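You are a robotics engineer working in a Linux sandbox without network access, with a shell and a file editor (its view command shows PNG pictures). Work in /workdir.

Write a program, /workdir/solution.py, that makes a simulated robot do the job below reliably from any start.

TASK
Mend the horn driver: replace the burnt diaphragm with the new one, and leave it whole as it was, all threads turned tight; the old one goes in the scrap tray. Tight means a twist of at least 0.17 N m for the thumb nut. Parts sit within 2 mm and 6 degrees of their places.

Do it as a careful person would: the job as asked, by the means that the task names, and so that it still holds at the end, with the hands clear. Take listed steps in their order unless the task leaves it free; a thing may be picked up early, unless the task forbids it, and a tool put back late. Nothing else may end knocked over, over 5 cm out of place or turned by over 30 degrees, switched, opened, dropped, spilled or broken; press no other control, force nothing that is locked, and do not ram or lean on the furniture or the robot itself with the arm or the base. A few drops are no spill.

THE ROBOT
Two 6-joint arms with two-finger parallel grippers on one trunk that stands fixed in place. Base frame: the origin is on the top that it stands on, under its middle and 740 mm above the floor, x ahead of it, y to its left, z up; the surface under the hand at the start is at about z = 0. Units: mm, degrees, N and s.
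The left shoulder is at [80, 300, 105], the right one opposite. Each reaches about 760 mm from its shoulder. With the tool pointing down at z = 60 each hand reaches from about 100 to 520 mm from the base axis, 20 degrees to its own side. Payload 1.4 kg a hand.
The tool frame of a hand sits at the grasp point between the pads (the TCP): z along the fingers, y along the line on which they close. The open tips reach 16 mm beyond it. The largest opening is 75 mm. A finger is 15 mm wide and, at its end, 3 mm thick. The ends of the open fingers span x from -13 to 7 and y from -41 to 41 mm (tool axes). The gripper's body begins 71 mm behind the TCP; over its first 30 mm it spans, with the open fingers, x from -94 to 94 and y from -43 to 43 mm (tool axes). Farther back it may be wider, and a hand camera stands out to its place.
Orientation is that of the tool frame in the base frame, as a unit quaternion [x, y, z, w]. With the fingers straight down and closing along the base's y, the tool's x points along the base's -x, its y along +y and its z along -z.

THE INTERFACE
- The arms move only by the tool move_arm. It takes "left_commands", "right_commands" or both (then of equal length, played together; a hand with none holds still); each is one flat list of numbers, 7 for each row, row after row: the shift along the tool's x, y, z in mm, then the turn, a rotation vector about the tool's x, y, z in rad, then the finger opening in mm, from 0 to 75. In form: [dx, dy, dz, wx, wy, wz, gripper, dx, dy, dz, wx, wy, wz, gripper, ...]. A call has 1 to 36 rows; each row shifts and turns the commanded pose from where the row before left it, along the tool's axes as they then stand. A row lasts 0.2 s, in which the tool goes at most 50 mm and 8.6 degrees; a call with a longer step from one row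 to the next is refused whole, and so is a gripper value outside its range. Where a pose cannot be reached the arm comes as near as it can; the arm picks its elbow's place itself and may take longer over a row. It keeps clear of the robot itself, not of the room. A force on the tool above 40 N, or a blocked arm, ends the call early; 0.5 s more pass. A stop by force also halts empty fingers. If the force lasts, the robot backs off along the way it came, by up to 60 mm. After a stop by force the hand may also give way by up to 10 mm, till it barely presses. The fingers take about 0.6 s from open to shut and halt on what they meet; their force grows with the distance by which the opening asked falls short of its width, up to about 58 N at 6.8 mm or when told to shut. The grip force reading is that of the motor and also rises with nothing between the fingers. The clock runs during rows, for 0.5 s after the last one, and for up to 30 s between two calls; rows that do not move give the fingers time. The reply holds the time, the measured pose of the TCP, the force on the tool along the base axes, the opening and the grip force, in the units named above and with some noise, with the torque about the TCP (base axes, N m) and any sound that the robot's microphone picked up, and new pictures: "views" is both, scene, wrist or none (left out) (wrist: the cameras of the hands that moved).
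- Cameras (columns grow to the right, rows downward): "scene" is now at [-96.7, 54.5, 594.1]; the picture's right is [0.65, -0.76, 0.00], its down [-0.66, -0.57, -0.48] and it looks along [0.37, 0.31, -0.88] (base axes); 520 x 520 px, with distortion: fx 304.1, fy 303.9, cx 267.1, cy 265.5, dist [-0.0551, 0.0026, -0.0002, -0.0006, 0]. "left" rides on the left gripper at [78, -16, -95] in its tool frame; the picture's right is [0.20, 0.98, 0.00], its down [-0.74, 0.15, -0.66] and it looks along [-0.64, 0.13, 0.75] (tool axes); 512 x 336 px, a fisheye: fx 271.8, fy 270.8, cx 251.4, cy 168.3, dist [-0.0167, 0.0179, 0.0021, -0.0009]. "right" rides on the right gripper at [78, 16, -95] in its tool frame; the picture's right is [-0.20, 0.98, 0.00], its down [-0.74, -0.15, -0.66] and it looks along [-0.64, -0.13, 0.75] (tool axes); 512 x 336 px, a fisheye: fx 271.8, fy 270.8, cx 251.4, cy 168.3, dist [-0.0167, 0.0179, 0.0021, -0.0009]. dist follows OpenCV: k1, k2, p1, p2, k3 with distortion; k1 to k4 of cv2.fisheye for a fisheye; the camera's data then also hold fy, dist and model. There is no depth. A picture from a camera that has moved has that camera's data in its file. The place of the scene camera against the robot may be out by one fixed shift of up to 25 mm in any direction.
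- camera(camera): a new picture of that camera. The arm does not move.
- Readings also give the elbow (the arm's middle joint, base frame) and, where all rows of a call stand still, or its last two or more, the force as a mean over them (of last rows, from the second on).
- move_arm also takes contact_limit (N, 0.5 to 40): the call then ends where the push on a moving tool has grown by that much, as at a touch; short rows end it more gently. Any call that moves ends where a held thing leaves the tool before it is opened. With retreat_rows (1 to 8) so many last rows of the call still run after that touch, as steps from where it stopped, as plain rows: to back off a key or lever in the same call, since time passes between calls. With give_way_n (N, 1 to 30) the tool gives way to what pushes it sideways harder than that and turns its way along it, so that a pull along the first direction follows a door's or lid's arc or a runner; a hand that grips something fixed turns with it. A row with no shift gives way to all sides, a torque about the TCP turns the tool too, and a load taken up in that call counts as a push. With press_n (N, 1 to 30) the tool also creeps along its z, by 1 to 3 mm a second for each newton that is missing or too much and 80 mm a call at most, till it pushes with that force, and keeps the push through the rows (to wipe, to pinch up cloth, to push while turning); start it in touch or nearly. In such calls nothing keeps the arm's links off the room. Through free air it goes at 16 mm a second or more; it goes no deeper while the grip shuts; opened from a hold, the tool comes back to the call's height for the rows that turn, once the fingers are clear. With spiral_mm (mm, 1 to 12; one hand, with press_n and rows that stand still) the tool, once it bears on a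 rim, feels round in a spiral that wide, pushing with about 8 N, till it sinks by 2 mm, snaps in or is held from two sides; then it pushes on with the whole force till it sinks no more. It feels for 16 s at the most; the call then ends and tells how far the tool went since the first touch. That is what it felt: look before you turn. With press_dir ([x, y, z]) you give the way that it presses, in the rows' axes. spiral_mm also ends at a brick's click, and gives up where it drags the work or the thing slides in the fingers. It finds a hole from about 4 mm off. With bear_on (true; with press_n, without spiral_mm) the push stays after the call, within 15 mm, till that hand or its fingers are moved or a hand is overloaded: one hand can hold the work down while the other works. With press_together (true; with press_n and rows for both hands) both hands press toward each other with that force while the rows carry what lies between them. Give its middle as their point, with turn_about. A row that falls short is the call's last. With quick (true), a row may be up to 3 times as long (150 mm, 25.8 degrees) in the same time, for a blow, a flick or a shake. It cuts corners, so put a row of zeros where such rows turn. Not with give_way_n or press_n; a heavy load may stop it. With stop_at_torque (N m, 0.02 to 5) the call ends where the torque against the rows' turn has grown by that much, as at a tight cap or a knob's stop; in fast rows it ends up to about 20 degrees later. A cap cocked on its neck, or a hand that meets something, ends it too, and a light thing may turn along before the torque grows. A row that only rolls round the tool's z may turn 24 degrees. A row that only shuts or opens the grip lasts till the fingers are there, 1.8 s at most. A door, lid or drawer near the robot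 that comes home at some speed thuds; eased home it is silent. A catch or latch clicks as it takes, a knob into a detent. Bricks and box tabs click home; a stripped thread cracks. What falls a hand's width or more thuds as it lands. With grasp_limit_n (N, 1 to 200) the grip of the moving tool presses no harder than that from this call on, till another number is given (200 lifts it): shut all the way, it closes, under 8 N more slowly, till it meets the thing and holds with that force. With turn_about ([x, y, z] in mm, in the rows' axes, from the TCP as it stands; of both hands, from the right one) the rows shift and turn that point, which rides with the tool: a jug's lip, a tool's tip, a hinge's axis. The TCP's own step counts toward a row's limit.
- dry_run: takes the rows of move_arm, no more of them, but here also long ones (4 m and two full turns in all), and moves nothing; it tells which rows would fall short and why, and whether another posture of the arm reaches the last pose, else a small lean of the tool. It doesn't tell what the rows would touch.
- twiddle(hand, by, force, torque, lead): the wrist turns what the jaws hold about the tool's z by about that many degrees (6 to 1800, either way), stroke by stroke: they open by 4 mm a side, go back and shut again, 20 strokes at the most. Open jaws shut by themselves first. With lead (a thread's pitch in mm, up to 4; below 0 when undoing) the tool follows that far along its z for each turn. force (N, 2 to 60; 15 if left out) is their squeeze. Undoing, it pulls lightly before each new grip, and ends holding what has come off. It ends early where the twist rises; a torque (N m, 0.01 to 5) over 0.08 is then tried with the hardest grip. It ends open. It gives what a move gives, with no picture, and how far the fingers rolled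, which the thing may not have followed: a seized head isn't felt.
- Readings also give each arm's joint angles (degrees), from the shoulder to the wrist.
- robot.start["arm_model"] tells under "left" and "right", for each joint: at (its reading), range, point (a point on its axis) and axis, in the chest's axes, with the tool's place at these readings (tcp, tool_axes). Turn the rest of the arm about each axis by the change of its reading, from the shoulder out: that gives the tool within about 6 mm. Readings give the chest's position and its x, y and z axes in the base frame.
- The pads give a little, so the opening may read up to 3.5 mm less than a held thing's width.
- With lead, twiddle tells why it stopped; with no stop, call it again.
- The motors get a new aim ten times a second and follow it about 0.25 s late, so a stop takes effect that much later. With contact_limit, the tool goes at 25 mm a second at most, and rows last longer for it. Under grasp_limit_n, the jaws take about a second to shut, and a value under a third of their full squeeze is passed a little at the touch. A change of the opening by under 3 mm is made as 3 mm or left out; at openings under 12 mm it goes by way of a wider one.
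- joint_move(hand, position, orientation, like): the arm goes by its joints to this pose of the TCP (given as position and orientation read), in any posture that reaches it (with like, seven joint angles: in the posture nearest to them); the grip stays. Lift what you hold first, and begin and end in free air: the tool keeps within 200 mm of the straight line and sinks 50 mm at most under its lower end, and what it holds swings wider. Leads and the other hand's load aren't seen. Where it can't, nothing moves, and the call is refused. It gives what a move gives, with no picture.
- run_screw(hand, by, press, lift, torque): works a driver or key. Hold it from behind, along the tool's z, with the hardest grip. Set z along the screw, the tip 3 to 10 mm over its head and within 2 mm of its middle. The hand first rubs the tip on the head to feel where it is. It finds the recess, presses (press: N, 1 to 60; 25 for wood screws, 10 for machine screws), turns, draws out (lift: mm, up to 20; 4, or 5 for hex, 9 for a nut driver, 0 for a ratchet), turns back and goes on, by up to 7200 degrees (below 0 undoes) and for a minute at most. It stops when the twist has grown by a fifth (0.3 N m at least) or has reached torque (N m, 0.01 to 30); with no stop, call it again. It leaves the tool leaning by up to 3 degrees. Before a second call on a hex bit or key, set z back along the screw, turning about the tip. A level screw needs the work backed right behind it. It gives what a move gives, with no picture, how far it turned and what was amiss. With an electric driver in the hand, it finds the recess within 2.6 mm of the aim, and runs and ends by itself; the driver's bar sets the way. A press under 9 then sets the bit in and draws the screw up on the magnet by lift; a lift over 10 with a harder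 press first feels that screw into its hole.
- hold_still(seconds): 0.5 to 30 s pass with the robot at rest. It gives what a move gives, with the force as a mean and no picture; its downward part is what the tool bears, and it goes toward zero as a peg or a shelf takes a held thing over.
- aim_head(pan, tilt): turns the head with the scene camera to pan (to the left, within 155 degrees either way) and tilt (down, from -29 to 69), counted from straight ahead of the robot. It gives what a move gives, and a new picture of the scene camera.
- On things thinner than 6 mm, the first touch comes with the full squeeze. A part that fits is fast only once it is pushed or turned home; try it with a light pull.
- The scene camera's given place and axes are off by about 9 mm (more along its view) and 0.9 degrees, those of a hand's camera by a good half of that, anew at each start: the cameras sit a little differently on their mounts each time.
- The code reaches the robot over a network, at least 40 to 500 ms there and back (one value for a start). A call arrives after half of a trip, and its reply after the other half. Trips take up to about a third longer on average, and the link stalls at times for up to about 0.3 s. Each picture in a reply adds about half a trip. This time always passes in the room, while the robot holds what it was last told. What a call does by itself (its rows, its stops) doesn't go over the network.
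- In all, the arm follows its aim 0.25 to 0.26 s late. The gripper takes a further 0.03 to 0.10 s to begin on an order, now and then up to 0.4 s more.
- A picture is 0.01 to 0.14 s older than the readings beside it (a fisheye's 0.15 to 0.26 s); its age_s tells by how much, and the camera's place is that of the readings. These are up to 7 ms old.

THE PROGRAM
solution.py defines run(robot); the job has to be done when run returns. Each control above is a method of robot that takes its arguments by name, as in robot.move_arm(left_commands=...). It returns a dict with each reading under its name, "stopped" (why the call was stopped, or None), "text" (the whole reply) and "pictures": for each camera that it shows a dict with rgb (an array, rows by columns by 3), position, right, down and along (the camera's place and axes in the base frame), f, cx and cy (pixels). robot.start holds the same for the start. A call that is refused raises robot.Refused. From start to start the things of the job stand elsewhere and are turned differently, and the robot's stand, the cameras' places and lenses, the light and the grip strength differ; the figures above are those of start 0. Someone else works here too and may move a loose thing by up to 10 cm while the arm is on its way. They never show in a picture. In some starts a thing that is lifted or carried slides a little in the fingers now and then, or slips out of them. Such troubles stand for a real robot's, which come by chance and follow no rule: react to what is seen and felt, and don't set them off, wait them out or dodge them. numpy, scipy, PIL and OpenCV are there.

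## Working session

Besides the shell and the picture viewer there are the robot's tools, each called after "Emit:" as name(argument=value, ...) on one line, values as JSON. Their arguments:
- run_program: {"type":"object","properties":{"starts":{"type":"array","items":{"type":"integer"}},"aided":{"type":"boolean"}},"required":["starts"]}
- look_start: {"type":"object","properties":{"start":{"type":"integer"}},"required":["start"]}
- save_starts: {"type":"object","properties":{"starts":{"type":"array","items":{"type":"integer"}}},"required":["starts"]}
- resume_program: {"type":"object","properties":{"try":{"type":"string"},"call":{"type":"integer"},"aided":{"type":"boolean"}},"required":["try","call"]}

Start 0 reads:
time_s: 0.0
left_position: [396.3, 295.6, 122.3]
left_orientation: [0.0, 1.0, -0.003, -0.003]
left_wrist_force: [0.2, 0.3, 0.7]
left_wrist_torque: [0.0, 0.01, -0.04]
left_width: 75.0
left_finger_force: 0.0
left_joint angles: [0.5, 24.7, 0.0, 75.1, 80.6, 89.6, 0.5]
left_elbow: [190.0, 299.0, 344.8]
right_position: [395.6, -296.0, 125.1]
right_orientation: [-0.002, 1.0, 0.003, -0.01]
right_wrist_force: [-0.3, -0.2, -0.2]
right_wrist_torque: [0.0, -0.02, -0.01]
right_width: 75.0
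right_finger_force: 0.0
right_joint angles: [0.5, 25.4, 0.0, 73.6, 82.1, 89.6, 0.2]
right_elbow: [193.0, -298.9, 344.0]
chest position: [0.0, 0.0, 105.0]
chest axes: [[1.0, 0.0, 0.0], [0.0, 1.0, 0.0], [0.0, 0.0, 1.0]]
head pan, tilt: [40.7, 61.2]
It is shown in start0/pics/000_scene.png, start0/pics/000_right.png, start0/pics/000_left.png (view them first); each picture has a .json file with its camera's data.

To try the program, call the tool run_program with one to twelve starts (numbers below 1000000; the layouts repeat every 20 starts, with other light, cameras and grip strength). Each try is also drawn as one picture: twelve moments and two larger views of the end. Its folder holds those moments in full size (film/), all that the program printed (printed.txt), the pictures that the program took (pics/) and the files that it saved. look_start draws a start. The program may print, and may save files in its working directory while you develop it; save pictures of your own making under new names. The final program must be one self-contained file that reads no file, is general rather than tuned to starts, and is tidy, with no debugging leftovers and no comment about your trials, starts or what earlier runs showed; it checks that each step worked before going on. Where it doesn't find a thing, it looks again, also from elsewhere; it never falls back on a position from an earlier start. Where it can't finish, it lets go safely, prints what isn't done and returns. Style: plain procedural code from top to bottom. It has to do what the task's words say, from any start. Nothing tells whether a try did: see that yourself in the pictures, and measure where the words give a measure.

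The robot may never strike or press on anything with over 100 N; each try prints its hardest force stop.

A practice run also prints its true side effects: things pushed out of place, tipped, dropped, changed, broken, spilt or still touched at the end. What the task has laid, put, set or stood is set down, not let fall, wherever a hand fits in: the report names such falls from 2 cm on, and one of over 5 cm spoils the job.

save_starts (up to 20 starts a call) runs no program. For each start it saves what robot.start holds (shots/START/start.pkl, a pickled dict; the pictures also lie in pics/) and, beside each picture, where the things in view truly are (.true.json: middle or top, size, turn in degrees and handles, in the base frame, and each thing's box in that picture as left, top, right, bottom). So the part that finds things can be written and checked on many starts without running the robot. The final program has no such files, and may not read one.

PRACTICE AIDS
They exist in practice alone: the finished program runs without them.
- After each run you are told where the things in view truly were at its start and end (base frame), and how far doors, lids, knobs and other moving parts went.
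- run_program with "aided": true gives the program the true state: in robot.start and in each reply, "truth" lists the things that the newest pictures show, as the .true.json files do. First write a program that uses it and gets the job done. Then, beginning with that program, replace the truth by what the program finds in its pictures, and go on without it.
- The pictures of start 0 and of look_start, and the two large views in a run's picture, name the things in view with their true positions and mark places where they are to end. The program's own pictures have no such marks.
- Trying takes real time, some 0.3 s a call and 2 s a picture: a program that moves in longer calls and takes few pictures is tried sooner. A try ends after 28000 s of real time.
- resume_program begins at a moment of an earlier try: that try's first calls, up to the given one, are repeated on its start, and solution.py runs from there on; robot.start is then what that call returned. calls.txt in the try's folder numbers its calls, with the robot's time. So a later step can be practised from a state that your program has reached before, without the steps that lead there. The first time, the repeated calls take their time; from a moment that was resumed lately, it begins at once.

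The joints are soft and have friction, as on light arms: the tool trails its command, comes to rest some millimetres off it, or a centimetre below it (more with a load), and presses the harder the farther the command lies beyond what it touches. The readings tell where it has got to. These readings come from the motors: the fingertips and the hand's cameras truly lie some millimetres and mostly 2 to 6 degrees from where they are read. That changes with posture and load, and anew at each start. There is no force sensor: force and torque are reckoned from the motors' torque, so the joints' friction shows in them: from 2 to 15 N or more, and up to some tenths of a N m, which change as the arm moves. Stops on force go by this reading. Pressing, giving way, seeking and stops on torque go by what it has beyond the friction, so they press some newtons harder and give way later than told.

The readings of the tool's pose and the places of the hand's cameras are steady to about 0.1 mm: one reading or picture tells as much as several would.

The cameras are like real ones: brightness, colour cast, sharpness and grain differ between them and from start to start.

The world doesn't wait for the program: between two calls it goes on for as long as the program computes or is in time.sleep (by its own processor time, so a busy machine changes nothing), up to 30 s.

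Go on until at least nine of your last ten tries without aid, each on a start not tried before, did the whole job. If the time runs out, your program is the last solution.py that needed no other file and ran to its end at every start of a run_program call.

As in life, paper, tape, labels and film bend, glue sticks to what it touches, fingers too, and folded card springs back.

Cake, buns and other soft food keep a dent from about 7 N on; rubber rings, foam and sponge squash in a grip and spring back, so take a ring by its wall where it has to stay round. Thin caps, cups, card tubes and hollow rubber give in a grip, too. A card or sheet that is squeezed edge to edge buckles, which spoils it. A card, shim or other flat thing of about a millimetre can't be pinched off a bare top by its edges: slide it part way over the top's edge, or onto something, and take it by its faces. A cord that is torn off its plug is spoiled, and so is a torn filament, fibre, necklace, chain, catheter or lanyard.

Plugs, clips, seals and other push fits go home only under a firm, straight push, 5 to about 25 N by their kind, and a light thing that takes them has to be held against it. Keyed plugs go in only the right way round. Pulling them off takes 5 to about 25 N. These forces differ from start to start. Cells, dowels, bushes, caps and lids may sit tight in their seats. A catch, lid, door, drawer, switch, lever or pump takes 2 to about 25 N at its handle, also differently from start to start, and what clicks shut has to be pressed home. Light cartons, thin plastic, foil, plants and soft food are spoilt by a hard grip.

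```bash
cd /workdir; ls -laR . | head -50; cat start0/pics/*.json; nproc; free -g; python3 -c "import cv2, scipy, numpy; print(cv2.__version__, scipy.__version__, numpy.__version__)"
```

```text
.:
total 16
drwxr-xr-x  4 agent agent 4096 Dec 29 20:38 .
drwxr-xr-x 22 root  root  4096 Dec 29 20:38 ..
drwxr-xr-x  2 agent agent 4096 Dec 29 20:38 pics
drwxr-xr-x  3 agent agent 4096 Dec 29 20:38 start0

./pics:
total 8
drwxr-xr-x 2 agent agent 4096 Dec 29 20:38 .
drwxr-xr-x 4 agent agent 4096 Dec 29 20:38 ..

./start0:
total 12
drwxr-xr-x 3 agent agent 4096 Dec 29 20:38 .
drwxr-xr-x 4 agent agent 4096 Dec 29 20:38 ..
drwxr-xr-x 2 agent agent 4096 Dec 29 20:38 pics

./start0/pics:
total 892
drwxr-xr-x 2 agent agent   4096 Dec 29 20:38 .
drwxr-xr-x 3 agent agent   4096 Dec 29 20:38 ..
-rw-r--r-- 1 agent agent    272 Jan  1  1970 000_left.json
-rw-r--r-- 1 agent agent 252512 Jan  1  1970 000_left.png
-rw-r--r-- 1 agent agent    274 Jan  1  1970 000_right.json
-rw-r--r-- 1 agent agent 245132 Jan  1  1970 000_right.png
-rw-r--r-- 1 agent agent    274 Jan  1  1970 000_scene.json
-rw-r--r-- 1 agent agent 392440 Jan  1  1970 000_scene.png
{"position": [319.0, 279.2, 218.5], "right": [-0.2033, 0.9791, -0.0057], "down": [0.743, 0.1581, 0.6503], "along": [0.6376, 0.1279, -0.7597], "f": 271.8, "cx": 251.4, "cy": 168.3, "fy": 270.8, "dist": [-0.0167, 0.0179, 0.0021, -0.0009], "model": "fisheye", "age_s": 0.182}{"position": [320.3, -280.6, 222.3], "right": [0.1997, 0.9798, 0.0031], "down": [0.7514, -0.1551, 0.6412], "along": [0.6288, -0.1258, -0.7673], "f": 271.8, "cx": 251.4, "cy": 168.3, "fy": 270.8, "dist": [-0.0167, 0.0179, 0.0021, -0.0009], "model": "fisheye", "age_s": 0.207}{"position": [-96.7, 54.5, 594.1], "right": [0.6527, -0.7576, 0.0], "down": [-0.6637, -0.5717, -0.4824], "along":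 [0.3655, 0.3149, -0.8759], "f": 304.1, "cx": 267.1, "cy": 265.5, "fy": 303.9, "dist": [-0.0551, 0.0026, -0.0002, -0.0006, 0], "model": "radial", "age_s": 0.051}2
               total        used        free      shared  buff/cache   available
Mem:               3           0           3           0           0           3
Swap:              0           0           0
4.12.0 1.16.1 2.3.5
```

View /workdir/start0/pics/000_scene.png

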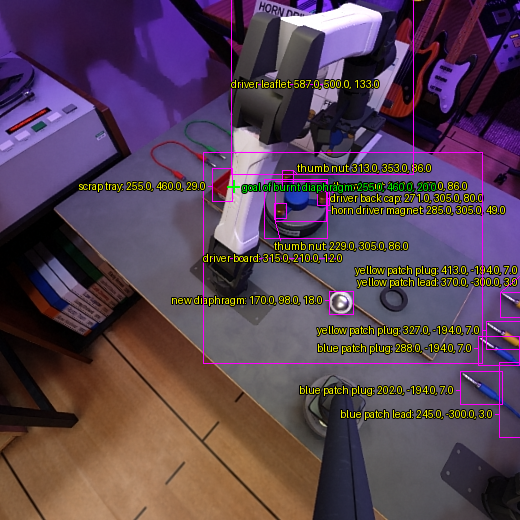

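View /workdir/start0/pics/000_right.png

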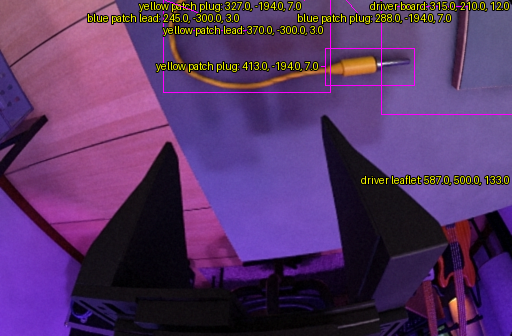

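View /workdir/start0/pics/000_left.png

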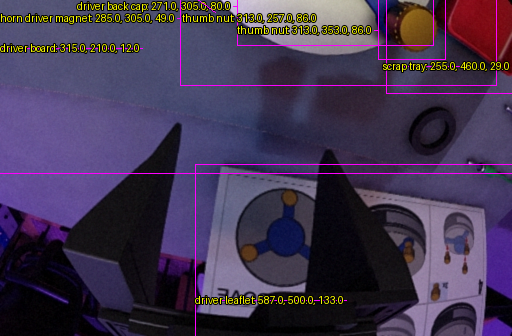

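Emit:
save_starts(starts=[0,1,2,3,4,5,6,7,8,9,10,11,12,13,14,15,16,17,18,19])

```text
shots/0: start.pkl, pics/000_scene.true.json, pics/000_right.true.json, pics/000_left.true.json
shots/1: start.pkl, pics/000_scene.true.json, pics/000_right.true.json, pics/000_left.true.json
shots/2: start.pkl, pics/000_scene.true.json, pics/000_right.true.json, pics/000_left.true.json
shots/3: start.pkl, pics/000_scene.true.json, pics/000_right.true.json, pics/000_left.true.json
shots/4: start.pkl, pics/000_scene.true.json, pics/000_right.true.json, pics/000_left.true.json
shots/5: start.pkl, pics/000_scene.true.json, pics/000_right.true.json, pics/000_left.true.json
shots/6: start.pkl, pics/000_scene.true.json, pics/000_right.true.json, pics/000_left.true.json
shots/7: start.pkl, pics/000_scene.true.json, pics/000_right.true.json, pics/000_left.true.json
shots/8: start.pkl, pics/000_scene.true.json, pics/000_right.true.json, pics/000_left.true.json
shots/9: start.pkl, pics/000_scene.true.json, pics/000_right.true.json, pics/000_left.true.json
shots/10: start.pkl, pics/000_scene.true.json, pics/000_right.true.json, pics/000_left.true.json
shots/11: start.pkl, pics/000_scene.true.json, pics/000_right.true.json, pics/000_left.true.json
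shots/12: start.pkl, pics/000_scene.true.json, pics/000_right.true.json, pics/000_left.true.json
shots/13: start.pkl, pics/000_scene.true.json, pics/000_right.true.json, pics/000_left.true.json
shots/14: start.pkl, pics/000_scene.true.json, pics/000_right.true.json, pics/000_left.true.json
shots/15: start.pkl, pics/000_scene.true.json, pics/000_right.true.json, pics/000_left.true.json
shots/16: start.pkl, pics/000_scene.true.json, pics/000_right.true.json, pics/000_left.true.json
shots/17: start.pkl, pics/000_scene.true.json, pics/000_right.true.json, pics/000_left.true.json
shots/18: start.pkl, pics/000_scene.true.json, pics/000_right.true.json, pics/000_left.true.json
shots/19: start.pkl, pics/000_scene.true.json, pics/000_right.true.json, pics/000_left.true.json
```

Emit:
look_start(start=1)

```text
time_s: 0.0
left_position: [396.5, 294.8, 121.5]
left_orientation: [0.0, 1.0, -0.003, -0.003]
left_wrist_force: [0.8, 0.4, 0.2]
left_wrist_torque: [-0.02, 0.0, -0.01]
left_width: 75.1
left_finger_force: 0.0
left_joint angles: [0.6, 24.8, 0.0, 75.2, 80.5, 89.6, 0.6]
left_elbow: [191.1, 298.9, 345.0]
right_position: [397.0, -295.1, 124.5]
right_orientation: [0.002, 1.0, 0.004, -0.008]
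right_wrist_force: [0.4, -0.3, 0.2]
right_wrist_torque: [0.0, 0.02, 0.03]
right_width: 75.1
right_finger_force: 0.1
right_joint angles: [0.5, 25.5, 0.0, 73.6, 81.9, 89.5, 0.7]
right_elbow: [194.1, -298.8, 343.1]
chest position: [-0.1, -0.2, 104.8]
chest axes: [[1.0, 0.0, 0.0], [0.0, 1.0, 0.0], [0.0, 0.0, 1.0]]
head pan, tilt: [9.4, 51.0]
pictures: runs/002_start1/pics/000_scene.png, runs/002_start1/pics/000_right.png, runs/002_start1/pics/000_left.png
```

```bash
cd /workdir; ls shots/0 shots/0/pics; python3 -c "
import json,pickle
for n in ['scene','left','right']:
    d=json.load(open(f'shots/0/pics/000_{n}.true.json'))
    print(n)
    print(json.dumps(d) if not isinstance(d,list) else '\n'.join(json.dumps(x) for x in d))
s=pickle.load(open('shots/0/start.pkl','rb'))
for k,v in s.items():
    if k!='pictures': print(k, v)
print({k:(v if k!='rgb' else v.shape) for k,v in s['pictures']['left'].items()})
"
```

```text
shots/0:
pics
start.pkl

shots/0/pics:
000_left.json
000_left.png
000_left.true.json
000_right.json
000_right.png
000_right.true.json
000_scene.json
000_scene.png
000_scene.true.json
scene
{"time_s": 0.0, "things": [{"name": "new diaphragm", "centre": [170.0, 98.0, 18.0], "size": [45.0, 45.0, 22.0], "yaw": 153.0, "tilt": 38, "foot_top_z": [-8.0, 45.0], "box": [329, 291, 353, 314]}, {"name": "driver back cap", "centre": [271.0, 305.0, 80.0], "size": [118.0, 106.0, 23.0], "yaw": -90.0, "tilt": 0, "foot_top_z": [68.0, 91.0], "box": [275, 181, 326, 221]}, {"name": "thumb nut", "centre": [229.0, 305.0, 86.0], "size": [24.0, 24.0, 26.0], "yaw": -90.0, "tilt": 0, "foot_top_z": [73.0, 99.0], "box": [274, 203, 286, 218]}, {"name": "thumb nut", "centre": [313.0, 257.0, 86.0], "size": [24.0, 24.0, 26.0], "yaw": -90.0, "tilt": 0, "foot_top_z": [73.0, 99.0], "box": [317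, 191, 329, 205]}, {"name": "thumb nut", "centre": [313.0, 353.0, 86.0], "size": [24.0, 24.0, 26.0], "yaw": -90.0, "tilt": 0, "foot_top_z": [73.0, 99.0], "box": [282, 170, 293, 185]}, {"name": "scrap tray inside", "top": [255.0, 460.0, 20.0], "size": [92.0, 82.0], "yaw": -90.0}, {"name": "yellow patch lead", "centre": [370.0, -300.0, 3.0], "corners": [[395.0, -344.0, 2.0], [413.0, -231.0, 7.0], [327.0, -231.0, 7.0], [333.0, -340.0, 2.0]], "top_z": 7.0, "box": [523, 315, 548, 367]}, {"name": "horn driver magnet", "centre": [285.0, 305.0, 49.0], "size": [140.0, 140.0, 65.0], "yaw": -90.0, "tilt": 0, "foot_top_z": [16.0, 81.0], "box": [264, 179, 327, 238]}, {"name": "yellow patch plug", "centre": [413.0, -194.0, 7.0], "size": [14.0, 14.0, 78.0], "yaw": 0.0, "tilt": 90, "foot_top_z": [0.0, 14.0], "box": [500, 292, 538, 317]}, {"name": "driver board", "centre": [315.0, 210.0, 12.0], "size": [620.0, 260.0, 24.0], "yaw": -90.0, "tilt": 0, "foot_top_z": [0.0, 24.0], "box": [203, 152, 482, 363]}, {"name": "yellow patch plug", "centre": [327.0, -194.0, 7.0], "size": [14.0, 14.0, 78.0], "yaw": 0.0, "tilt": 90, "foot_top_z": [0.0, 14.0], "box": [486, 321, 525, 349]}, {"name": "blue patch plug", "centre": [288.0, -194.0, 7.0], "size": [14.0, 14.0, 78.0], "yaw": 0.0, "tilt": 90, "foot_top_z": [0.0, 14.0], "box": [478, 336, 519, 365]}, {"name": "blue patch lead", "centre": [245.0, -300.0, 3.0], "corners": [[277.0, -336.0, 2.0], [288.0, -231.0, 7.0], [202.0, -231.0, 7.0], [211.0, -338.0, 2.0]], "top_z": 7.0, "box": [499, 362, 546, 437]}, {"name": "scrap tray", "centre": [255.0, 460.0, 29.0], "size": [100.0, 90.0, 26.0], "yaw": -90.0, "tilt": 0, "foot_top_z": [16.0, 42.0], "box": [212, 168, 232, 201]}, {"name": "blue patch plug", "centre": [202.0, -194.0, 7.0], "size": [14.0, 14.0, 78.0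], "yaw": 0.0, "tilt": 90, "foot_top_z": [0.0, 14.0], "box": [460, 371, 502, 404]}, {"name": "driver leaflet", "centre": [587.0, 500.0, 133.0], "size": [420.0, 193.0, 265.0], "yaw": -87.0, "tilt": 0, "foot_top_z": [0.0, 265.0], "box": [231, -2, 413, 174]}]}
left
{"time_s": 0.0, "things": [{"name": "new diaphragm", "centre": [170.0, 98.0, 18.0], "size": [45.0, 45.0, 22.0], "yaw": 153.0, "tilt": 38, "foot_top_z": [-8.0, 45.0]}, {"name": "driver back cap", "centre": [271.0, 305.0, 80.0], "size": [118.0, 106.0, 23.0], "yaw": -90.0, "tilt": 0, "foot_top_z": [68.0, 91.0], "box": [237, -142, 433, 45]}, {"name": "thumb nut", "centre": [229.0, 305.0, 86.0], "size": [24.0, 24.0, 26.0], "yaw": -90.0, "tilt": 0, "foot_top_z": [73.0, 99.0]}, {"name": "thumb nut", "centre": [313.0, 257.0, 86.0], "size": [24.0, 24.0, 26.0], "yaw": -90.0, "tilt": 0, "foot_top_z": [73.0, 99.0], "box": [182, -70, 248, -12]}, {"name": "thumb nut", "centre": [313.0, 353.0, 86.0], "size": [24.0, 24.0, 26.0], "yaw": -90.0, "tilt": 0, "foot_top_z": [73.0, 99.0], "box": [378, -6, 445, 59]}, {"name": "scrap tray inside", "top": [255.0, 460.0, 20.0], "size": [92.0, 82.0], "yaw": -90.0}, {"name": "yellow patch lead", "centre": [370.0, -300.0, 3.0], "corners": [[395.0, -344.0, 2.0], [413.0, -231.0, 7.0], [327.0, -231.0, 7.0], [333.0, -340.0, 2.0]], "top_z": 7.0}, {"name": "horn driver magnet", "centre": [285.0, 305.0, 49.0], "size": [140.0, 140.0, 65.0], "yaw": -90.0, "tilt": 0, "foot_top_z": [16.0, 81.0], "box": [180, -140, 496, 85]}, {"name": "yellow patch plug", "centre": [413.0, -194.0, 7.0], "size": [14.0, 14.0, 78.0], "yaw": 0.0, "tilt": 90, "foot_top_z": [0.0, 14.0]}, {"name": "driver board", "centre": [315.0, 210.0, 12.0], "size": [620.0, 260.0, 24.0], "yaw": -90.0, "tilt": 0, "foot_top_z": [0.0, 24.0], "box":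 [-60, -76, 563, 173]}, {"name": "yellow patch plug", "centre": [327.0, -194.0, 7.0], "size": [14.0, 14.0, 78.0], "yaw": 0.0, "tilt": 90, "foot_top_z": [0.0, 14.0]}, {"name": "blue patch plug", "centre": [288.0, -194.0, 7.0], "size": [14.0, 14.0, 78.0], "yaw": 0.0, "tilt": 90, "foot_top_z": [0.0, 14.0]}, {"name": "blue patch lead", "centre": [245.0, -300.0, 3.0], "corners": [[277.0, -336.0, 2.0], [288.0, -231.0, 7.0], [202.0, -231.0, 7.0], [211.0, -338.0, 2.0]], "top_z": 7.0}, {"name": "scrap tray", "centre": [255.0, 460.0, 29.0], "size": [100.0, 90.0, 26.0], "yaw": -90.0, "tilt": 0, "foot_top_z": [16.0, 42.0], "box": [386, -109, 557, 93]}, {"name": "blue patch plug", "centre": [202.0, -194.0, 7.0], "size": [14.0, 14.0, 78.0], "yaw": 0.0, "tilt": 90, "foot_top_z": [0.0, 14.0]}, {"name": "driver leaflet", "centre": [587.0, 500.0, 133.0], "size": [420.0, 193.0, 265.0], "yaw": -87.0, "tilt": 0, "foot_top_z": [0.0, 265.0], "box": [195, 164, 521, 437]}]}
right
{"time_s": 0.0, "things": [{"name": "new diaphragm", "centre": [170.0, 98.0, 18.0], "size": [45.0, 45.0, 22.0], "yaw": 153.0, "tilt": 38, "foot_top_z": [-8.0, 45.0]}, {"name": "driver back cap", "centre": [271.0, 305.0, 80.0], "size": [118.0, 106.0, 23.0], "yaw": -90.0, "tilt": 0, "foot_top_z": [68.0, 91.0]}, {"name": "thumb nut", "centre": [229.0, 305.0, 86.0], "size": [24.0, 24.0, 26.0], "yaw": -90.0, "tilt": 0, "foot_top_z": [73.0, 99.0]}, {"name": "thumb nut", "centre": [313.0, 257.0, 86.0], "size": [24.0, 24.0, 26.0], "yaw": -90.0, "tilt": 0, "foot_top_z": [73.0, 99.0]}, {"name": "thumb nut", "centre": [313.0, 353.0, 86.0], "size": [24.0, 24.0, 26.0], "yaw": -90.0, "tilt": 0, "foot_top_z": [73.0, 99.0]}, {"name": "scrap tray inside", "top": [255.0, 460.0, 20.0], "size": [92.0, 82.0], "yaw": -90.0}, {"name": "yellow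 patch lead", "centre": [370.0, -300.0, 3.0], "corners": [[395.0, -344.0, 2.0], [413.0, -231.0, 7.0], [327.0, -231.0, 7.0], [333.0, -340.0, 2.0]], "top_z": 7.0, "box": [163, -34, 330, 92]}, {"name": "horn driver magnet", "centre": [285.0, 305.0, 49.0], "size": [140.0, 140.0, 65.0], "yaw": -90.0, "tilt": 0, "foot_top_z": [16.0, 81.0]}, {"name": "yellow patch plug", "centre": [413.0, -194.0, 7.0], "size": [14.0, 14.0, 78.0], "yaw": 0.0, "tilt": 90, "foot_top_z": [0.0, 14.0], "box": [325, 48, 414, 85]}, {"name": "driver board", "centre": [315.0, 210.0, 12.0], "size": [620.0, 260.0, 24.0], "yaw": -90.0, "tilt": 0, "foot_top_z": [0.0, 24.0], "box": [381, -125, 560, 114]}, {"name": "yellow patch plug", "centre": [327.0, -194.0, 7.0], "size": [14.0, 14.0, 78.0], "yaw": 0.0, "tilt": 90, "foot_top_z": [0.0, 14.0], "box": [308, -59, 419, -7]}, {"name": "blue patch plug", "centre": [288.0, -194.0, 7.0], "size": [14.0, 14.0, 78.0], "yaw": 0.0, "tilt": 90, "foot_top_z": [0.0, 14.0], "box": [297, -108, 417, -53]}, {"name": "blue patch lead", "centre": [245.0, -300.0, 3.0], "corners": [[277.0, -336.0, 2.0], [288.0, -231.0, 7.0], [202.0, -231.0, 7.0], [211.0, -338.0, 2.0]], "top_z": 7.0, "box": [87, -140, 307, -30]}, {"name": "scrap tray", "centre": [255.0, 460.0, 29.0], "size": [100.0, 90.0, 26.0], "yaw": -90.0, "tilt": 0, "foot_top_z": [16.0, 42.0]}, {"name": "blue patch plug", "centre": [202.0, -194.0, 7.0], "size": [14.0, 14.0, 78.0], "yaw": 0.0, "tilt": 90, "foot_top_z": [0.0, 14.0]}, {"name": "driver leaflet", "centre": [587.0, 500.0, 133.0], "size": [420.0, 193.0, 265.0], "yaw": -87.0, "tilt": 0, "foot_top_z": [0.0, 265.0], "box": [558, 175, 563, 184]}]}
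stopped None
text time_s: 0.0
left_position: [396.3, 295.6, 122.3]
left_orientation: [0.0, 1.0, -0.003, -0.003]
left_wrist_force: [0.2, 0.3, 0.7]
left_wrist_torque: [0.0, 0.01, -0.04]
left_width: 75.0
left_finger_force: 0.0
left_joint angles: [0.5, 24.7, 0.0, 75.1, 80.6, 89.6, 0.5]
left_elbow: [190.0, 299.0, 344.8]
right_position: [395.6, -296.0, 125.1]
right_orientation: [-0.002, 1.0, 0.003, -0.01]
right_wrist_force: [-0.3, -0.2, -0.2]
right_wrist_torque: [0.0, -0.02, -0.01]
right_width: 75.0
right_finger_force: 0.0
right_joint angles: [0.5, 25.4, 0.0, 73.6, 82.1, 89.6, 0.2]
right_elbow: [193.0, -298.9, 344.0]
chest position: [0.0, 0.0, 105.0]
chest axes: [[1.0, 0.0, 0.0], [0.0, 1.0, 0.0], [0.0, 0.0, 1.0]]
head pan, tilt: [40.7, 61.2]
time_s 0.0
left_position [396.3, 295.6, 122.3]
left_orientation [0.0, 1.0, -0.003, -0.003]
left_wrist_force [0.2, 0.3, 0.7]
left_wrist_torque [0.0, 0.01, -0.04]
left_width 75.0
left_finger_force 0.0
left_joint angles [0.5, 24.7, 0.0, 75.1, 80.6, 89.6, 0.5]
left_elbow [190.0, 299.0, 344.8]
right_position [395.6, -296.0, 125.1]
right_orientation [-0.002, 1.0, 0.003, -0.01]
right_wrist_force [-0.3, -0.2, -0.2]
right_wrist_torque [0.0, -0.02, -0.01]
right_width 75.0
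right_finger_force 0.0
right_joint angles [0.5, 25.4, 0.0, 73.6, 82.1, 89.6, 0.2]
right_elbow [193.0, -298.9, 344.0]
chest position [0.0, 0.0, 105.0]
chest axes [[1.0, 0.0, 0.0], [0.0, 1.0, 0.0], [0.0, 0.0, 1.0]]
head pan, tilt [40.7, 61.2]
arm_model {'left': {'at': [0.47, 24.71, 0.01, 75.12, 80.56, 89.56, 0.49], 'range': [[-148.0, 173.0], [-88.0, 118.0], [0.0, 0.0], [2.0, 175.0], [-88.0, 88.0], [2.0, 178.0], [-118.0, 118.0]], 'point': [[60.0, 300.0, -40.9], [80.0, 299.8, 0.0], [80.0, 299.8, 0.0], [190.4, 298.9, 239.9], [442.0, 296.9, 257.2], [481.0, 296.6, 182.9], [441.2, 296.6, 147.9]], 'axis': [[0.0, 0.0, -1.0], [0.0081, 1.0, 0.0], [0.0, 0.0, 0.0], [0.0081, 1.0, 0.0], [0.0081, 1.0, 0.0], [0.9999, -0.0081, -0.0069], [0.0069, 0.0077, 0.9999]], 'slides': [False, False, False, False, False, False, False], 'tcp': [396.3, 295.6, 17.2], 'tool_axes': [[-1.0, -0.0005, 0.0069], [-0.0005, 1.0, -0.0077], [-0.0069, -0.0077, -0.9999]]}, 'right': {'at': [0.46, 25.35, 0.0, 73.62, 82.11, 89.61, 0.25], 'range': [[-148.0, 173.0], [-88.0, 118.0], [0.0, 0.0], [2.0, 175.0], [-88.0, 88.0], [2.0, 178.0], [-118.0, 118.0]], 'point': [[60.0, -300.0, -40.9], [80.0, -299.8, 0.0], [80.0, -299.8, 0.0], [193.0, -298.9, 238.6], [444.4, -296.9, 259.6], [482.5, -296.6, 184.9], [442.3, -296.7, 150.4]], 'axis': [[0.0, 0.0, 1.0], [-0.0081, 1.0, 0.0], [0.0, 0.0, 0.0], [-0.0081, 1.0, 0.0], [-0.0081, 1.0, 0.0], [-0.9998, -0.0081, 0.019], [-0.019, 0.0066, -0.9998]], 'slides': [False, False, False, False, False, False, False], 'tcp': [395.8, -296.0, 20.2], 'tool_axes': [[-0.9998, -0.0037, 0.019], [-0.0036, 1.0, 0.0067], [-0.019, 0.0066, -0.9998]]}}
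{'position': array([319. , 279.2, 218.5]), 'right': array([-0.2033,  0.9791, -0.0057]), 'down': array([0.743 , 0.1581, 0.6503]), 'along': array([ 0.6376,  0.1279, -0.7597]), 'f': 271.8, 'cx': 251.4, 'cy': 168.3, 'fy': 270.8, 'dist': array([-0.0167,  0.0179,  0.0021, -0.0009]), 'model': 'fisheye', 'age_s': 0.182, 'rgb': (336, 512, 3)}
```

View /workdir/runs/002_start1/pics/000_scene.png

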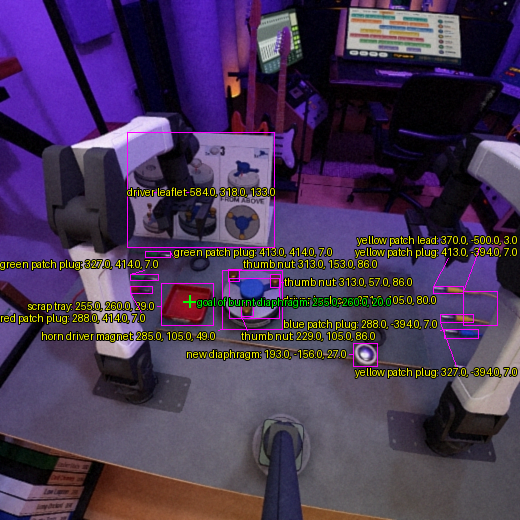

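```bash
cd /workdir; python3 -c "
import json,pickle
for i in range(20):
    d=json.load(open(f'shots/{i}/pics/000_scene.true.json'))
    s=pickle.load(open(f'shots/{i}/start.pkl','rb'))
    print('---',i,s['head pan, tilt'], s['left_position'], s['right_position'], s['chest position'], s['pictures']['scene']['position'], s['pictures']['scene']['f'], s['pictures']['left']['f'])
    for t in d['things']:
        if 'patch' in t['name'] or 'inside' in t['name']: continue
        print('   ',t['name'],t.get('centre'),t.get('size'),t.get('yaw'),t.get('tilt'),t.get('foot_top_z'))
"
python3 -c "
from PIL import Image
import pickle
for k in range(5):
    W=Image.new('RGB',(1560*1,1560//3*0+1040*1))
    W=Image.new('RGB',(1560,1560))
    for j in range(4):
        s=pickle.load(open(f'/workdir/shots/{4*k+j}/start.pkl','rb'))
        W.paste(Image.fromarray(s['pictures']['scene']['rgb']).resize((780,780),Image.LANCZOS),((j%2)*780,(j//2)*780))
    W.save(f'/workdir/pics/m{k}.png')
"
```

```text
--- 0 [40.7, 61.2] [396.3, 295.6, 122.3] [395.6, -296.0, 125.1] [0.0, 0.0, 105.0] [-96.7  54.5 594.1] 304.1 271.8
    new diaphragm [170.0, 98.0, 18.0] [45.0, 45.0, 22.0] 153.0 38 [-8.0, 45.0]
    driver back cap [271.0, 305.0, 80.0] [118.0, 106.0, 23.0] -90.0 0 [68.0, 91.0]
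    thumb nut [229.0, 305.0, 86.0] [24.0, 24.0, 26.0] -90.0 0 [73.0, 99.0]
    thumb nut [313.0, 257.0, 86.0] [24.0, 24.0, 26.0] -90.0 0 [73.0, 99.0]
    thumb nut [313.0, 353.0, 86.0] [24.0, 24.0, 26.0] -90.0 0 [73.0, 99.0]
    horn driver magnet [285.0, 305.0, 49.0] [140.0, 140.0, 65.0] -90.0 0 [16.0, 81.0]
    driver board [315.0, 210.0, 12.0] [620.0, 260.0, 24.0] -90.0 0 [0.0, 24.0]
    scrap tray [255.0, 460.0, 29.0] [100.0, 90.0, 26.0] -90.0 0 [16.0, 42.0]
    driver leaflet [587.0, 500.0, 133.0] [420.0, 193.0, 265.0] -87.0 0 [0.0, 265.0]
--- 1 [9.4, 51.0] [396.5, 294.8, 121.5] [397.0, -295.1, 124.5] [-0.1, -0.2, 104.8] [-61.6  16.3 610.4] 271.6 271.8
    new diaphragm [193.0, -156.0, 27.0] [45.0, 45.0, 22.0] -21.0 0 [16.0, 38.0]
    driver back cap [271.0, 105.0, 80.0] [118.0, 106.0, 23.0] -90.0 0 [68.0, 91.0]
    thumb nut [229.0, 105.0, 86.0] [24.0, 24.0, 26.0] -90.0 0 [73.0, 99.0]
    thumb nut [313.0, 57.0, 86.0] [24.0, 24.0, 26.0] -90.0 0 [73.0, 99.0]
    thumb nut [313.0, 153.0, 86.0] [24.0, 24.0, 26.0] -90.0 0 [73.0, 99.0]
    scrap tray [255.0, 260.0, 29.0] [100.0, 90.0, 26.0] -90.0 0 [16.0, 42.0]
    driver leaflet [584.0, 318.0, 133.0] [420.0, 193.0, 265.0] -88.0 0 [0.0, 265.0]
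    horn driver magnet [285.0, 105.0, 49.0] [140.0, 140.0, 65.0] -90.0 0 [16.0, 81.0]
--- 2 [8.1, 56.0] [397.3, 295.2, 113.1] [398.0, -295.6, 126.6] [0.0, -0.1, 105.1] [-68.7  13.  602.1] 283.8 271.8
    new diaphragm [290.0, -211.0, 27.0] [45.0, 45.0, 22.0] 120.0 0 [16.0, 38.0]
    driver back cap [271.0, 105.0, 80.0] [118.0, 106.0, 23.0] -90.0 0 [68.0, 91.0]
    thumb nut [229.0, 105.0, 86.0] [24.0, 24.0, 26.0] -90.0 0 [73.0, 99.0]
    thumb nut [313.0, 57.0, 86.0] [24.0, 24.0, 26.0] -90.0 0 [73.0, 99.0]
    thumb nut [313.0, 153.0, 86.0] [24.0, 24.0, 26.0] -90.0 0 [73.0, 99.0]
    scrap tray [255.0, 260.0, 29.0] [100.0, 90.0, 26.0] -90.0 0 [16.0, 42.0]
    driver leaflet [571.0, 351.0, 133.0] [420.0, 193.0, 265.0] -89.0 0 [0.0, 265.0]
    horn driver magnet [285.0, 105.0, 49.0] [140.0, 140.0, 65.0] -90.0 0 [16.0, 81.0]
--- 3 [5.3, 53.8] [395.7, 295.5, 126.6] [394.6, -295.8, 129.3] [-0.0, -0.0, 105.0] [-64.8   8.8 605.7] 262.3 271.8
    new diaphragm [288.0, -214.0, 27.0] [45.0, 45.0, 22.0] -30.0 0 [16.0, 38.0]
    driver back cap [271.0, 105.0, 80.0] [118.0, 106.0, 23.0] -90.0 0 [68.0, 91.0]
    thumb nut [229.0, 105.0, 86.0] [24.0, 24.0, 26.0] -90.0 0 [73.0, 99.0]
    thumb nut [313.0, 57.0, 86.0] [24.0, 24.0, 26.0] -90.0 0 [73.0, 99.0]
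    thumb nut [313.0, 153.0, 86.0] [24.0, 24.0, 26.0] -90.0 0 [73.0, 99.0]
    scrap tray [255.0, 260.0, 29.0] [100.0, 90.0, 26.0] -90.0 0 [16.0, 42.0]
    driver leaflet [585.0, 263.0, 133.0] [420.0, 193.0, 265.0] -85.0 0 [0.0, 265.0]
    horn driver magnet [285.0, 105.0, 49.0] [140.0, 140.0, 65.0] -90.0 0 [16.0, 81.0]
--- 4 [42.3, 46.1] [396.5, 295.8, 120.5] [396.4, -296.1, 124.2] [0.0, 0.1, 105.0] [-81.1  71.8 619.3] 264.9 271.8
    new diaphragm [287.0, 85.0, 27.0] [45.0, 45.0, 22.0] -7.0 0 [16.0, 38.0]
    driver back cap [271.0, 305.0, 80.0] [118.0, 106.0, 23.0] -90.0 0 [68.0, 91.0]
    thumb nut [229.0, 305.0, 86.0] [24.0, 24.0, 26.0] -90.0 0 [73.0, 99.0]
    thumb nut [313.0, 257.0, 86.0] [24.0, 24.0, 26.0] -90.0 0 [73.0, 99.0]
    thumb nut [313.0, 353.0, 86.0] [24.0, 24.0, 26.0] -90.0 0 [73.0, 99.0]
    horn driver magnet [285.0, 305.0, 49.0] [140.0, 140.0, 65.0] -90.0 0 [16.0, 81.0]
    driver board [315.0, 210.0, 12.0] [620.0, 260.0, 24.0] -90.0 0 [0.0, 24.0]
    driver leaflet [579.0, 446.0, 133.0] [420.0, 193.0, 265.0] -90.0 0 [0.0, 265.0]
    scrap tray [255.0, 460.0, 29.0] [100.0, 90.0, 26.0] -90.0 0 [16.0, 42.0]
--- 5 [47.9, 54.8] [396.4, 295.2, 121.2] [397.1, -296.6, 124.9] [-0.0, 0.1, 105.0] [-97.   69.8 604. ] 271.5 271.8
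    new diaphragm [202.0, 170.0, 27.0] [45.0, 45.0, 22.0] 171.0 0 [16.0, 38.0]
    driver back cap [271.0, 305.0, 80.0] [118.0, 106.0, 23.0] -90.0 0 [68.0, 91.0]
    thumb nut [229.0, 305.0, 86.0] [24.0, 24.0, 26.0] -90.0 0 [73.0, 99.0]
    thumb nut [313.0, 257.0, 86.0] [24.0, 24.0, 26.0] -90.0 0 [73.0, 99.0]
    thumb nut [313.0, 353.0, 86.0] [24.0, 24.0, 26.0] -90.0 0 [73.0, 99.0]
    horn driver magnet [285.0, 305.0, 49.0] [140.0, 140.0, 65.0] -90.0 0 [16.0, 81.0]
    driver board [315.0, 210.0, 12.0] [620.0, 260.0, 24.0] -90.0 0 [0.0, 24.0]
    driver leaflet [579.0, 431.0, 133.0] [420.0, 193.0, 265.0] -87.0 0 [0.0, 265.0]
    scrap tray [255.0, 460.0, 29.0] [100.0, 90.0, 26.0] -90.0 0 [16.0, 42.0]
--- 6 [7.5, 57.6] [396.7, 295.1, 121.8] [398.5, -295.2, 124.6] [0.2, -0.0, 105.0] [-71.1  11.8 599.5] 274.0 271.8
    new diaphragm [285.0, -211.0, 27.0] [45.0, 45.0, 22.0] 16.0 0 [16.0, 38.0]
    driver back cap [271.0, 105.0, 80.0] [118.0, 106.0, 23.0] -90.0 0 [68.0, 91.0]
    thumb nut [229.0, 105.0, 86.0] [24.0, 24.0, 26.0] -90.0 0 [73.0, 99.0]
    thumb nut [313.0, 57.0, 86.0] [24.0, 24.0, 26.0] -90.0 0 [73.0, 99.0]
    thumb nut [313.0, 153.0, 86.0] [24.0, 24.0, 26.0] -90.0 0 [73.0, 99.0]
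    scrap tray [255.0, 260.0, 29.0] [100.0, 90.0, 26.0] -90.0 0 [16.0, 42.0]
    driver leaflet [580.0, 329.0, 133.0] [420.0, 193.0, 265.0] -87.0 0 [0.0, 265.0]
    horn driver magnet [285.0, 105.0, 49.0] [140.0, 140.0, 65.0] -90.0 0 [16.0, 81.0]
--- 7 [33.3, 60.8] [397.0, 295.6, 120.9] [396.9, -295.3, 124.2] [0.1, -0.0, 105.0] [-89.7  46.1 594.6] 269.3 271.8
    new diaphragm [304.0, 76.0, 27.0] [45.0, 45.0, 22.0] 54.0 0 [16.0, 38.0]
    driver back cap [271.0, 305.0, 80.0] [118.0, 106.0, 23.0] -90.0 0 [68.0, 91.0]
    thumb nut [229.0, 305.0, 86.0] [24.0, 24.0, 26.0] -90.0 0 [73.0, 99.0]
    thumb nut [313.0, 257.0, 86.0] [24.0, 24.0, 26.0] -90.0 0 [73.0, 99.0]
    thumb nut [313.0, 353.0, 86.0] [24.0, 24.0, 26.0] -90.0 0 [73.0, 99.0]
    horn driver magnet [285.0, 305.0, 49.0] [140.0, 140.0, 65.0] -90.0 0 [16.0, 81.0]
    driver board [315.0, 210.0, 12.0] [620.0, 260.0, 24.0] -90.0 0 [0.0, 24.0]
    scrap tray [255.0, 460.0, 29.0] [100.0, 90.0, 26.0] -90.0 0 [16.0, 42.0]
    driver leaflet [584.0, 483.0, 133.0] [420.0, 193.0, 265.0] -85.0 0 [0.0, 265.0]
--- 8 [-1.6, 51.4] [397.2, 295.4, 117.1] [396.0, -295.1, 124.7] [-0.1, 0.1, 105.0] [-60.8  -2.9 609.7] 273.9 271.8
    new diaphragm [188.0, -216.0, 27.0] [45.0, 45.0, 22.0] 76.0 0 [16.0, 38.0]
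    driver back cap [271.0, 105.0, 80.0] [118.0, 106.0, 23.0] -90.0 0 [68.0, 91.0]
    thumb nut [229.0, 105.0, 86.0] [24.0, 24.0, 26.0] -90.0 0 [73.0, 99.0]
    thumb nut [313.0, 57.0, 86.0] [24.0, 24.0, 26.0] -90.0 0 [73.0, 99.0]
    thumb nut [313.0, 153.0, 86.0] [24.0, 24.0, 26.0] -90.0 0 [73.0, 99.0]
    driver leaflet [570.0, 325.0, 133.0] [420.0, 193.0, 265.0] -87.0 0 [0.0, 265.0]
    scrap tray [255.0, 260.0, 29.0] [100.0, 90.0, 26.0] -90.0 0 [16.0, 42.0]
    horn driver magnet [285.0, 105.0, 49.0] [140.0, 140.0, 65.0] -90.0 0 [16.0, 81.0]
--- 9 [44.1, 55.6] [397.2, 295.1, 122.2] [396.6, -295.4, 123.9] [-0.0, -0.3, 105.1] [-93.3  64.5 602.6] 267.9 271.8
    new diaphragm [266.0, 102.0, 27.0] [45.0, 45.0, 22.0] -140.0 0 [16.0, 38.0]
    driver back cap [271.0, 305.0, 80.0] [118.0, 106.0, 23.0] -90.0 0 [68.0, 91.0]
    thumb nut [229.0, 305.0, 86.0] [24.0, 24.0, 26.0] -90.0 0 [73.0, 99.0]
    thumb nut [313.0, 257.0, 86.0] [24.0, 24.0, 26.0] -90.0 0 [73.0, 99.0]
    thumb nut [313.0, 353.0, 86.0] [24.0, 24.0, 26.0] -90.0 0 [73.0, 99.0]
    horn driver magnet [285.0, 305.0, 49.0] [140.0, 140.0, 65.0] -90.0 0 [16.0, 81.0]
    driver board [315.0, 210.0, 12.0] [620.0, 260.0, 24.0] -90.0 0 [0.0, 24.0]
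    scrap tray [255.0, 460.0, 29.0] [100.0, 90.0, 26.0] -90.0 0 [16.0, 42.0]
    driver leaflet [577.0, 511.0, 133.0] [420.0, 193.0, 265.0] -86.0 0 [0.0, 265.0]
--- 10 [37.5, 57.6] [399.1, 295.0, 129.1] [394.3, -295.1, 125.7] [0.0, -0.1, 104.9] [-89.   54.5 599.5] 247.9 271.8
    new diaphragm [291.0, 97.0, 27.0] [45.0, 45.0, 22.0] -130.0 0 [16.0, 38.0]
    driver back cap [271.0, 305.0, 80.0] [118.0, 106.0, 23.0] -90.0 0 [68.0, 91.0]
    thumb nut [229.0, 305.0, 86.0] [24.0, 24.0, 26.0] -90.0 0 [73.0, 99.0]
    thumb nut [313.0, 257.0, 86.0] [24.0, 24.0, 26.0] -90.0 0 [73.0, 99.0]
    thumb nut [313.0, 353.0, 86.0] [24.0, 24.0, 26.0] -90.0 0 [73.0, 99.0]
    horn driver magnet [285.0, 305.0, 49.0] [140.0, 140.0, 65.0] -90.0 0 [16.0, 81.0]
    driver board [315.0, 210.0, 12.0] [620.0, 260.0, 24.0] -90.0 0 [0.0, 24.0]
    scrap tray [255.0, 460.0, 29.0] [100.0, 90.0, 26.0] -90.0 0 [16.0, 42.0]
    driver leaflet [564.0, 575.0, 133.0] [420.0, 193.0, 265.0] -89.0 0 [0.0, 265.0]
--- 11 [9.7, 51.2] [394.6, 295.4, 125.8] [396.9, -295.3, 128.3] [-0.0, 0.0, 104.9] [-61.9  16.9 610.1] 294.3 271.8
    new diaphragm [307.0, -202.0, 27.0] [45.0, 45.0, 22.0] 131.0 0 [16.0, 38.0]
    driver back cap [271.0, 105.0, 80.0] [118.0, 106.0, 23.0] -90.0 0 [68.0, 91.0]
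    thumb nut [229.0, 105.0, 86.0] [24.0, 24.0, 26.0] -90.0 0 [73.0, 99.0]
    thumb nut [313.0, 57.0, 86.0] [24.0, 24.0, 26.0] -90.0 0 [73.0, 99.0]
    thumb nut [313.0, 153.0, 86.0] [24.0, 24.0, 26.0] -90.0 0 [73.0, 99.0]
    scrap tray [255.0, 260.0, 29.0] [100.0, 90.0, 26.0] -90.0 0 [16.0, 42.0]
    driver leaflet [571.0, 344.0, 133.0] [420.0, 193.0, 265.0] -88.0 0 [0.0, 265.0]
    horn driver magnet [285.0, 105.0, 49.0] [140.0, 140.0, 65.0] -90.0 0 [16.0, 81.0]
--- 12 [37.0, 44.7] [397.0, 295.1, 108.7] [397.0, -295.3, 124.6] [-0.2, -0.2, 104.8] [-73.4  65.3 621.9] 252.1 271.8
    new diaphragm [229.0, 191.0, 27.0] [45.0, 45.0, 22.0] -86.0 0 [16.0, 38.0]
    driver back cap [271.0, 305.0, 80.0] [118.0, 106.0, 23.0] -90.0 0 [68.0, 91.0]
    thumb nut [229.0, 305.0, 86.0] [24.0, 24.0, 26.0] -90.0 0 [73.0, 99.0]
    thumb nut [313.0, 257.0, 86.0] [24.0, 24.0, 26.0] -90.0 0 [73.0, 99.0]
    thumb nut [313.0, 353.0, 86.0] [24.0, 24.0, 26.0] -90.0 0 [73.0, 99.0]
    horn driver magnet [285.0, 305.0, 49.0] [140.0, 140.0, 65.0] -90.0 0 [16.0, 81.0]
    driver board [315.0, 210.0, 12.0] [620.0, 260.0, 24.0] -90.0 0 [0.0, 24.0]
    scrap tray [255.0, 460.0, 29.0] [100.0, 90.0, 26.0] -90.0 0 [16.0, 42.0]
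    driver leaflet [579.0, 526.0, 133.0] [420.0, 193.0, 265.0] -88.0 0 [0.0, 265.0]
--- 13 [4.9, 48.8] [396.6, 295.6, 120.9] [396.7, -295.9, 124.5] [0.2, 0.1, 105.1] [-57.4   8.9 614.3] 295.6 271.8
    new diaphragm [289.0, -183.0, 28.0] [45.0, 45.0, 22.0] 157.0 4 [15.0, 40.0]
    driver back cap [271.0, 105.0, 80.0] [118.0, 106.0, 23.0] -90.0 0 [68.0, 91.0]
    thumb nut [229.0, 105.0, 86.0] [24.0, 24.0, 26.0] -90.0 0 [73.0, 99.0]
    thumb nut [313.0, 57.0, 86.0] [24.0, 24.0, 26.0] -90.0 0 [73.0, 99.0]
    thumb nut [313.0, 153.0, 86.0] [24.0, 24.0, 26.0] -90.0 0 [73.0, 99.0]
    scrap tray [255.0, 260.0, 29.0] [100.0, 90.0, 26.0] -90.0 0 [16.0, 42.0]
    driver leaflet [584.0, 266.0, 133.0] [420.0, 193.0, 265.0] -95.0 0 [0.0, 265.0]
    horn driver magnet [285.0, 105.0, 49.0] [140.0, 140.0, 65.0] -90.0 0 [16.0, 81.0]
--- 14 [2.5, 59.4] [397.2, 295.5, 108.9] [396.6, -295.1, 124.3] [-0.2, -0.1, 104.8] [-73.6   3.7 596.8] 268.7 271.8
    new diaphragm [296.0, -203.0, 27.0] [45.0, 45.0, 22.0] 119.0 0 [16.0, 38.0]
    driver back cap [271.0, 105.0, 80.0] [118.0, 106.0, 23.0] -90.0 0 [68.0, 91.0]
    thumb nut [229.0, 105.0, 86.0] [24.0, 24.0, 26.0] -90.0 0 [73.0, 99.0]
    thumb nut [313.0, 57.0, 86.0] [24.0, 24.0, 26.0] -90.0 0 [73.0, 99.0]
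    thumb nut [313.0, 153.0, 86.0] [24.0, 24.0, 26.0] -90.0 0 [73.0, 99.0]
    scrap tray [255.0, 260.0, 29.0] [100.0, 90.0, 26.0] -90.0 0 [16.0, 42.0]
    driver leaflet [597.0, 291.0, 133.0] [420.0, 193.0, 265.0] -91.0 0 [0.0, 265.0]
    horn driver magnet [285.0, 105.0, 49.0] [140.0, 140.0, 65.0] -90.0 0 [16.0, 81.0]
--- 15 [5.6, 65.1] [396.3, 295.1, 120.9] [396.7, -295.5, 124.3] [0.1, 0.1, 105.1] [-83.9   7.5 588.6] 294.0 271.8
    new diaphragm [291.0, -157.0, 27.0] [45.0, 45.0, 22.0] -99.0 0 [16.0, 38.0]
    driver back cap [271.0, 105.0, 80.0] [118.0, 106.0, 23.0] -90.0 0 [68.0, 91.0]
    thumb nut [229.0, 105.0, 86.0] [24.0, 24.0, 26.0] -90.0 0 [73.0, 99.0]
    thumb nut [313.0, 57.0, 86.0] [24.0, 24.0, 26.0] -90.0 0 [73.0, 99.0]
    thumb nut [313.0, 153.0, 86.0] [24.0, 24.0, 26.0] -90.0 0 [73.0, 99.0]
    scrap tray [255.0, 260.0, 29.0] [100.0, 90.0, 26.0] -90.0 0 [16.0, 42.0]
    driver leaflet [581.0, 283.0, 133.0] [420.0, 193.0, 265.0] -94.0 0 [0.0, 265.0]
    horn driver magnet [285.0, 105.0, 49.0] [140.0, 140.0, 65.0] -90.0 0 [16.0, 81.0]
--- 16 [46.2, 57.1] [396.3, 295.2, 121.4] [396.7, -294.8, 124.5] [-0.1, -0.2, 105.0] [-97.4  65.2 600.3] 249.7 271.8
    new diaphragm [192.0, 117.0, 27.0] [45.0, 45.0, 22.0] 95.0 0 [16.0, 38.0]
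    driver back cap [271.0, 305.0, 80.0] [118.0, 106.0, 23.0] -90.0 0 [68.0, 91.0]
    thumb nut [229.0, 305.0, 86.0] [24.0, 24.0, 26.0] -90.0 0 [73.0, 99.0]
    thumb nut [313.0, 257.0, 86.0] [24.0, 24.0, 26.0] -90.0 0 [73.0, 99.0]
    thumb nut [313.0, 353.0, 86.0] [24.0, 24.0, 26.0] -90.0 0 [73.0, 99.0]
    horn driver magnet [285.0, 305.0, 49.0] [140.0, 140.0, 65.0] -90.0 0 [16.0, 81.0]
    driver board [315.0, 210.0, 12.0] [620.0, 260.0, 24.0] -90.0 0 [0.0, 24.0]
    scrap tray [255.0, 460.0, 29.0] [100.0, 90.0, 26.0] -90.0 0 [16.0, 42.0]
    driver leaflet [594.0, 475.0, 133.0] [420.0, 193.0, 265.0] -88.0 0 [0.0, 265.0]
--- 17 [34.3, 42.5] [396.5, 295.1, 125.1] [396.0, -295.4, 124.8] [-0.1, -0.2, 105.1] [-68.2  62.7 626. ] 269.4 271.8
    new diaphragm [318.0, 89.0, 27.0] [45.0, 45.0, 22.0] -85.0 0 [16.0, 38.0]
    driver back cap [271.0, 305.0, 80.0] [118.0, 106.0, 23.0] -90.0 0 [68.0, 91.0]
    thumb nut [229.0, 305.0, 86.0] [24.0, 24.0, 26.0] -90.0 0 [73.0, 99.0]
    thumb nut [313.0, 257.0, 86.0] [24.0, 24.0, 26.0] -90.0 0 [73.0, 99.0]
    thumb nut [313.0, 353.0, 86.0] [24.0, 24.0, 26.0] -90.0 0 [73.0, 99.0]
    horn driver magnet [285.0, 305.0, 49.0] [140.0, 140.0, 65.0] -90.0 0 [16.0, 81.0]
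    driver board [315.0, 210.0, 12.0] [620.0, 260.0, 24.0] -90.0 0 [0.0, 24.0]
    scrap tray [255.0, 460.0, 29.0] [100.0, 90.0, 26.0] -90.0 0 [16.0, 42.0]
    driver leaflet [583.0, 493.0, 133.0] [420.0, 193.0, 265.0] -90.0 0 [0.0, 265.0]
--- 18 [34.1, 58.4] [396.7, 295.2, 121.0] [396.7, -295.6, 124.4] [-0.1, -0.0, 105.1] [-87.   49.5 598.2] 291.2 271.8
    new diaphragm [234.0, 84.0, 27.0] [45.0, 45.0, 22.0] -177.0 0 [16.0, 38.0]
    driver back cap [271.0, 305.0, 80.0] [118.0, 106.0, 23.0] -90.0 0 [68.0, 91.0]
    thumb nut [229.0, 305.0, 86.0] [24.0, 24.0, 26.0] -90.0 0 [73.0, 99.0]
    thumb nut [313.0, 257.0, 86.0] [24.0, 24.0, 26.0] -90.0 0 [73.0, 99.0]
    thumb nut [313.0, 353.0, 86.0] [24.0, 24.0, 26.0] -90.0 0 [73.0, 99.0]
    horn driver magnet [285.0, 305.0, 49.0] [140.0, 140.0, 65.0] -90.0 0 [16.0, 81.0]
    driver board [315.0, 210.0, 12.0] [620.0, 260.0, 24.0] -90.0 0 [0.0, 24.0]
    scrap tray [255.0, 460.0, 29.0] [100.0, 90.0, 26.0] -90.0 0 [16.0, 42.0]
    driver leaflet [586.0, 550.0, 133.0] [420.0, 193.0, 265.0] -93.0 0 [0.0, 265.0]
--- 19 [23.2, 52.0] [396.8, 295.5, 120.7] [398.1, -295.6, 124.2] [0.0, -0.1, 105.0] [-69.6  38.7 608.7] 239.3 271.8
    new diaphragm [200.0, 180.0, 27.0] [45.0, 45.0, 22.0] 24.0 0 [16.0, 38.0]
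    driver back cap [271.0, 305.0, 80.0] [118.0, 106.0, 23.0] -90.0 0 [68.0, 91.0]
    thumb nut [229.0, 305.0, 86.0] [24.0, 24.0, 26.0] -90.0 0 [73.0, 99.0]
    thumb nut [313.0, 257.0, 86.0] [24.0, 24.0, 26.0] -90.0 0 [73.0, 99.0]
    thumb nut [313.0, 353.0, 86.0] [24.0, 24.0, 26.0] -90.0 0 [73.0, 99.0]
    horn driver magnet [285.0, 305.0, 49.0] [140.0, 140.0, 65.0] -90.0 0 [16.0, 81.0]
    driver board [315.0, 210.0, 12.0] [620.0, 260.0, 24.0] -90.0 0 [0.0, 24.0]
    scrap tray [255.0, 460.0, 29.0] [100.0, 90.0, 26.0] -90.0 0 [16.0, 42.0]
    driver leaflet [587.0, 469.0, 133.0] [420.0, 193.0, 265.0] -95.0 0 [0.0, 265.0]
```

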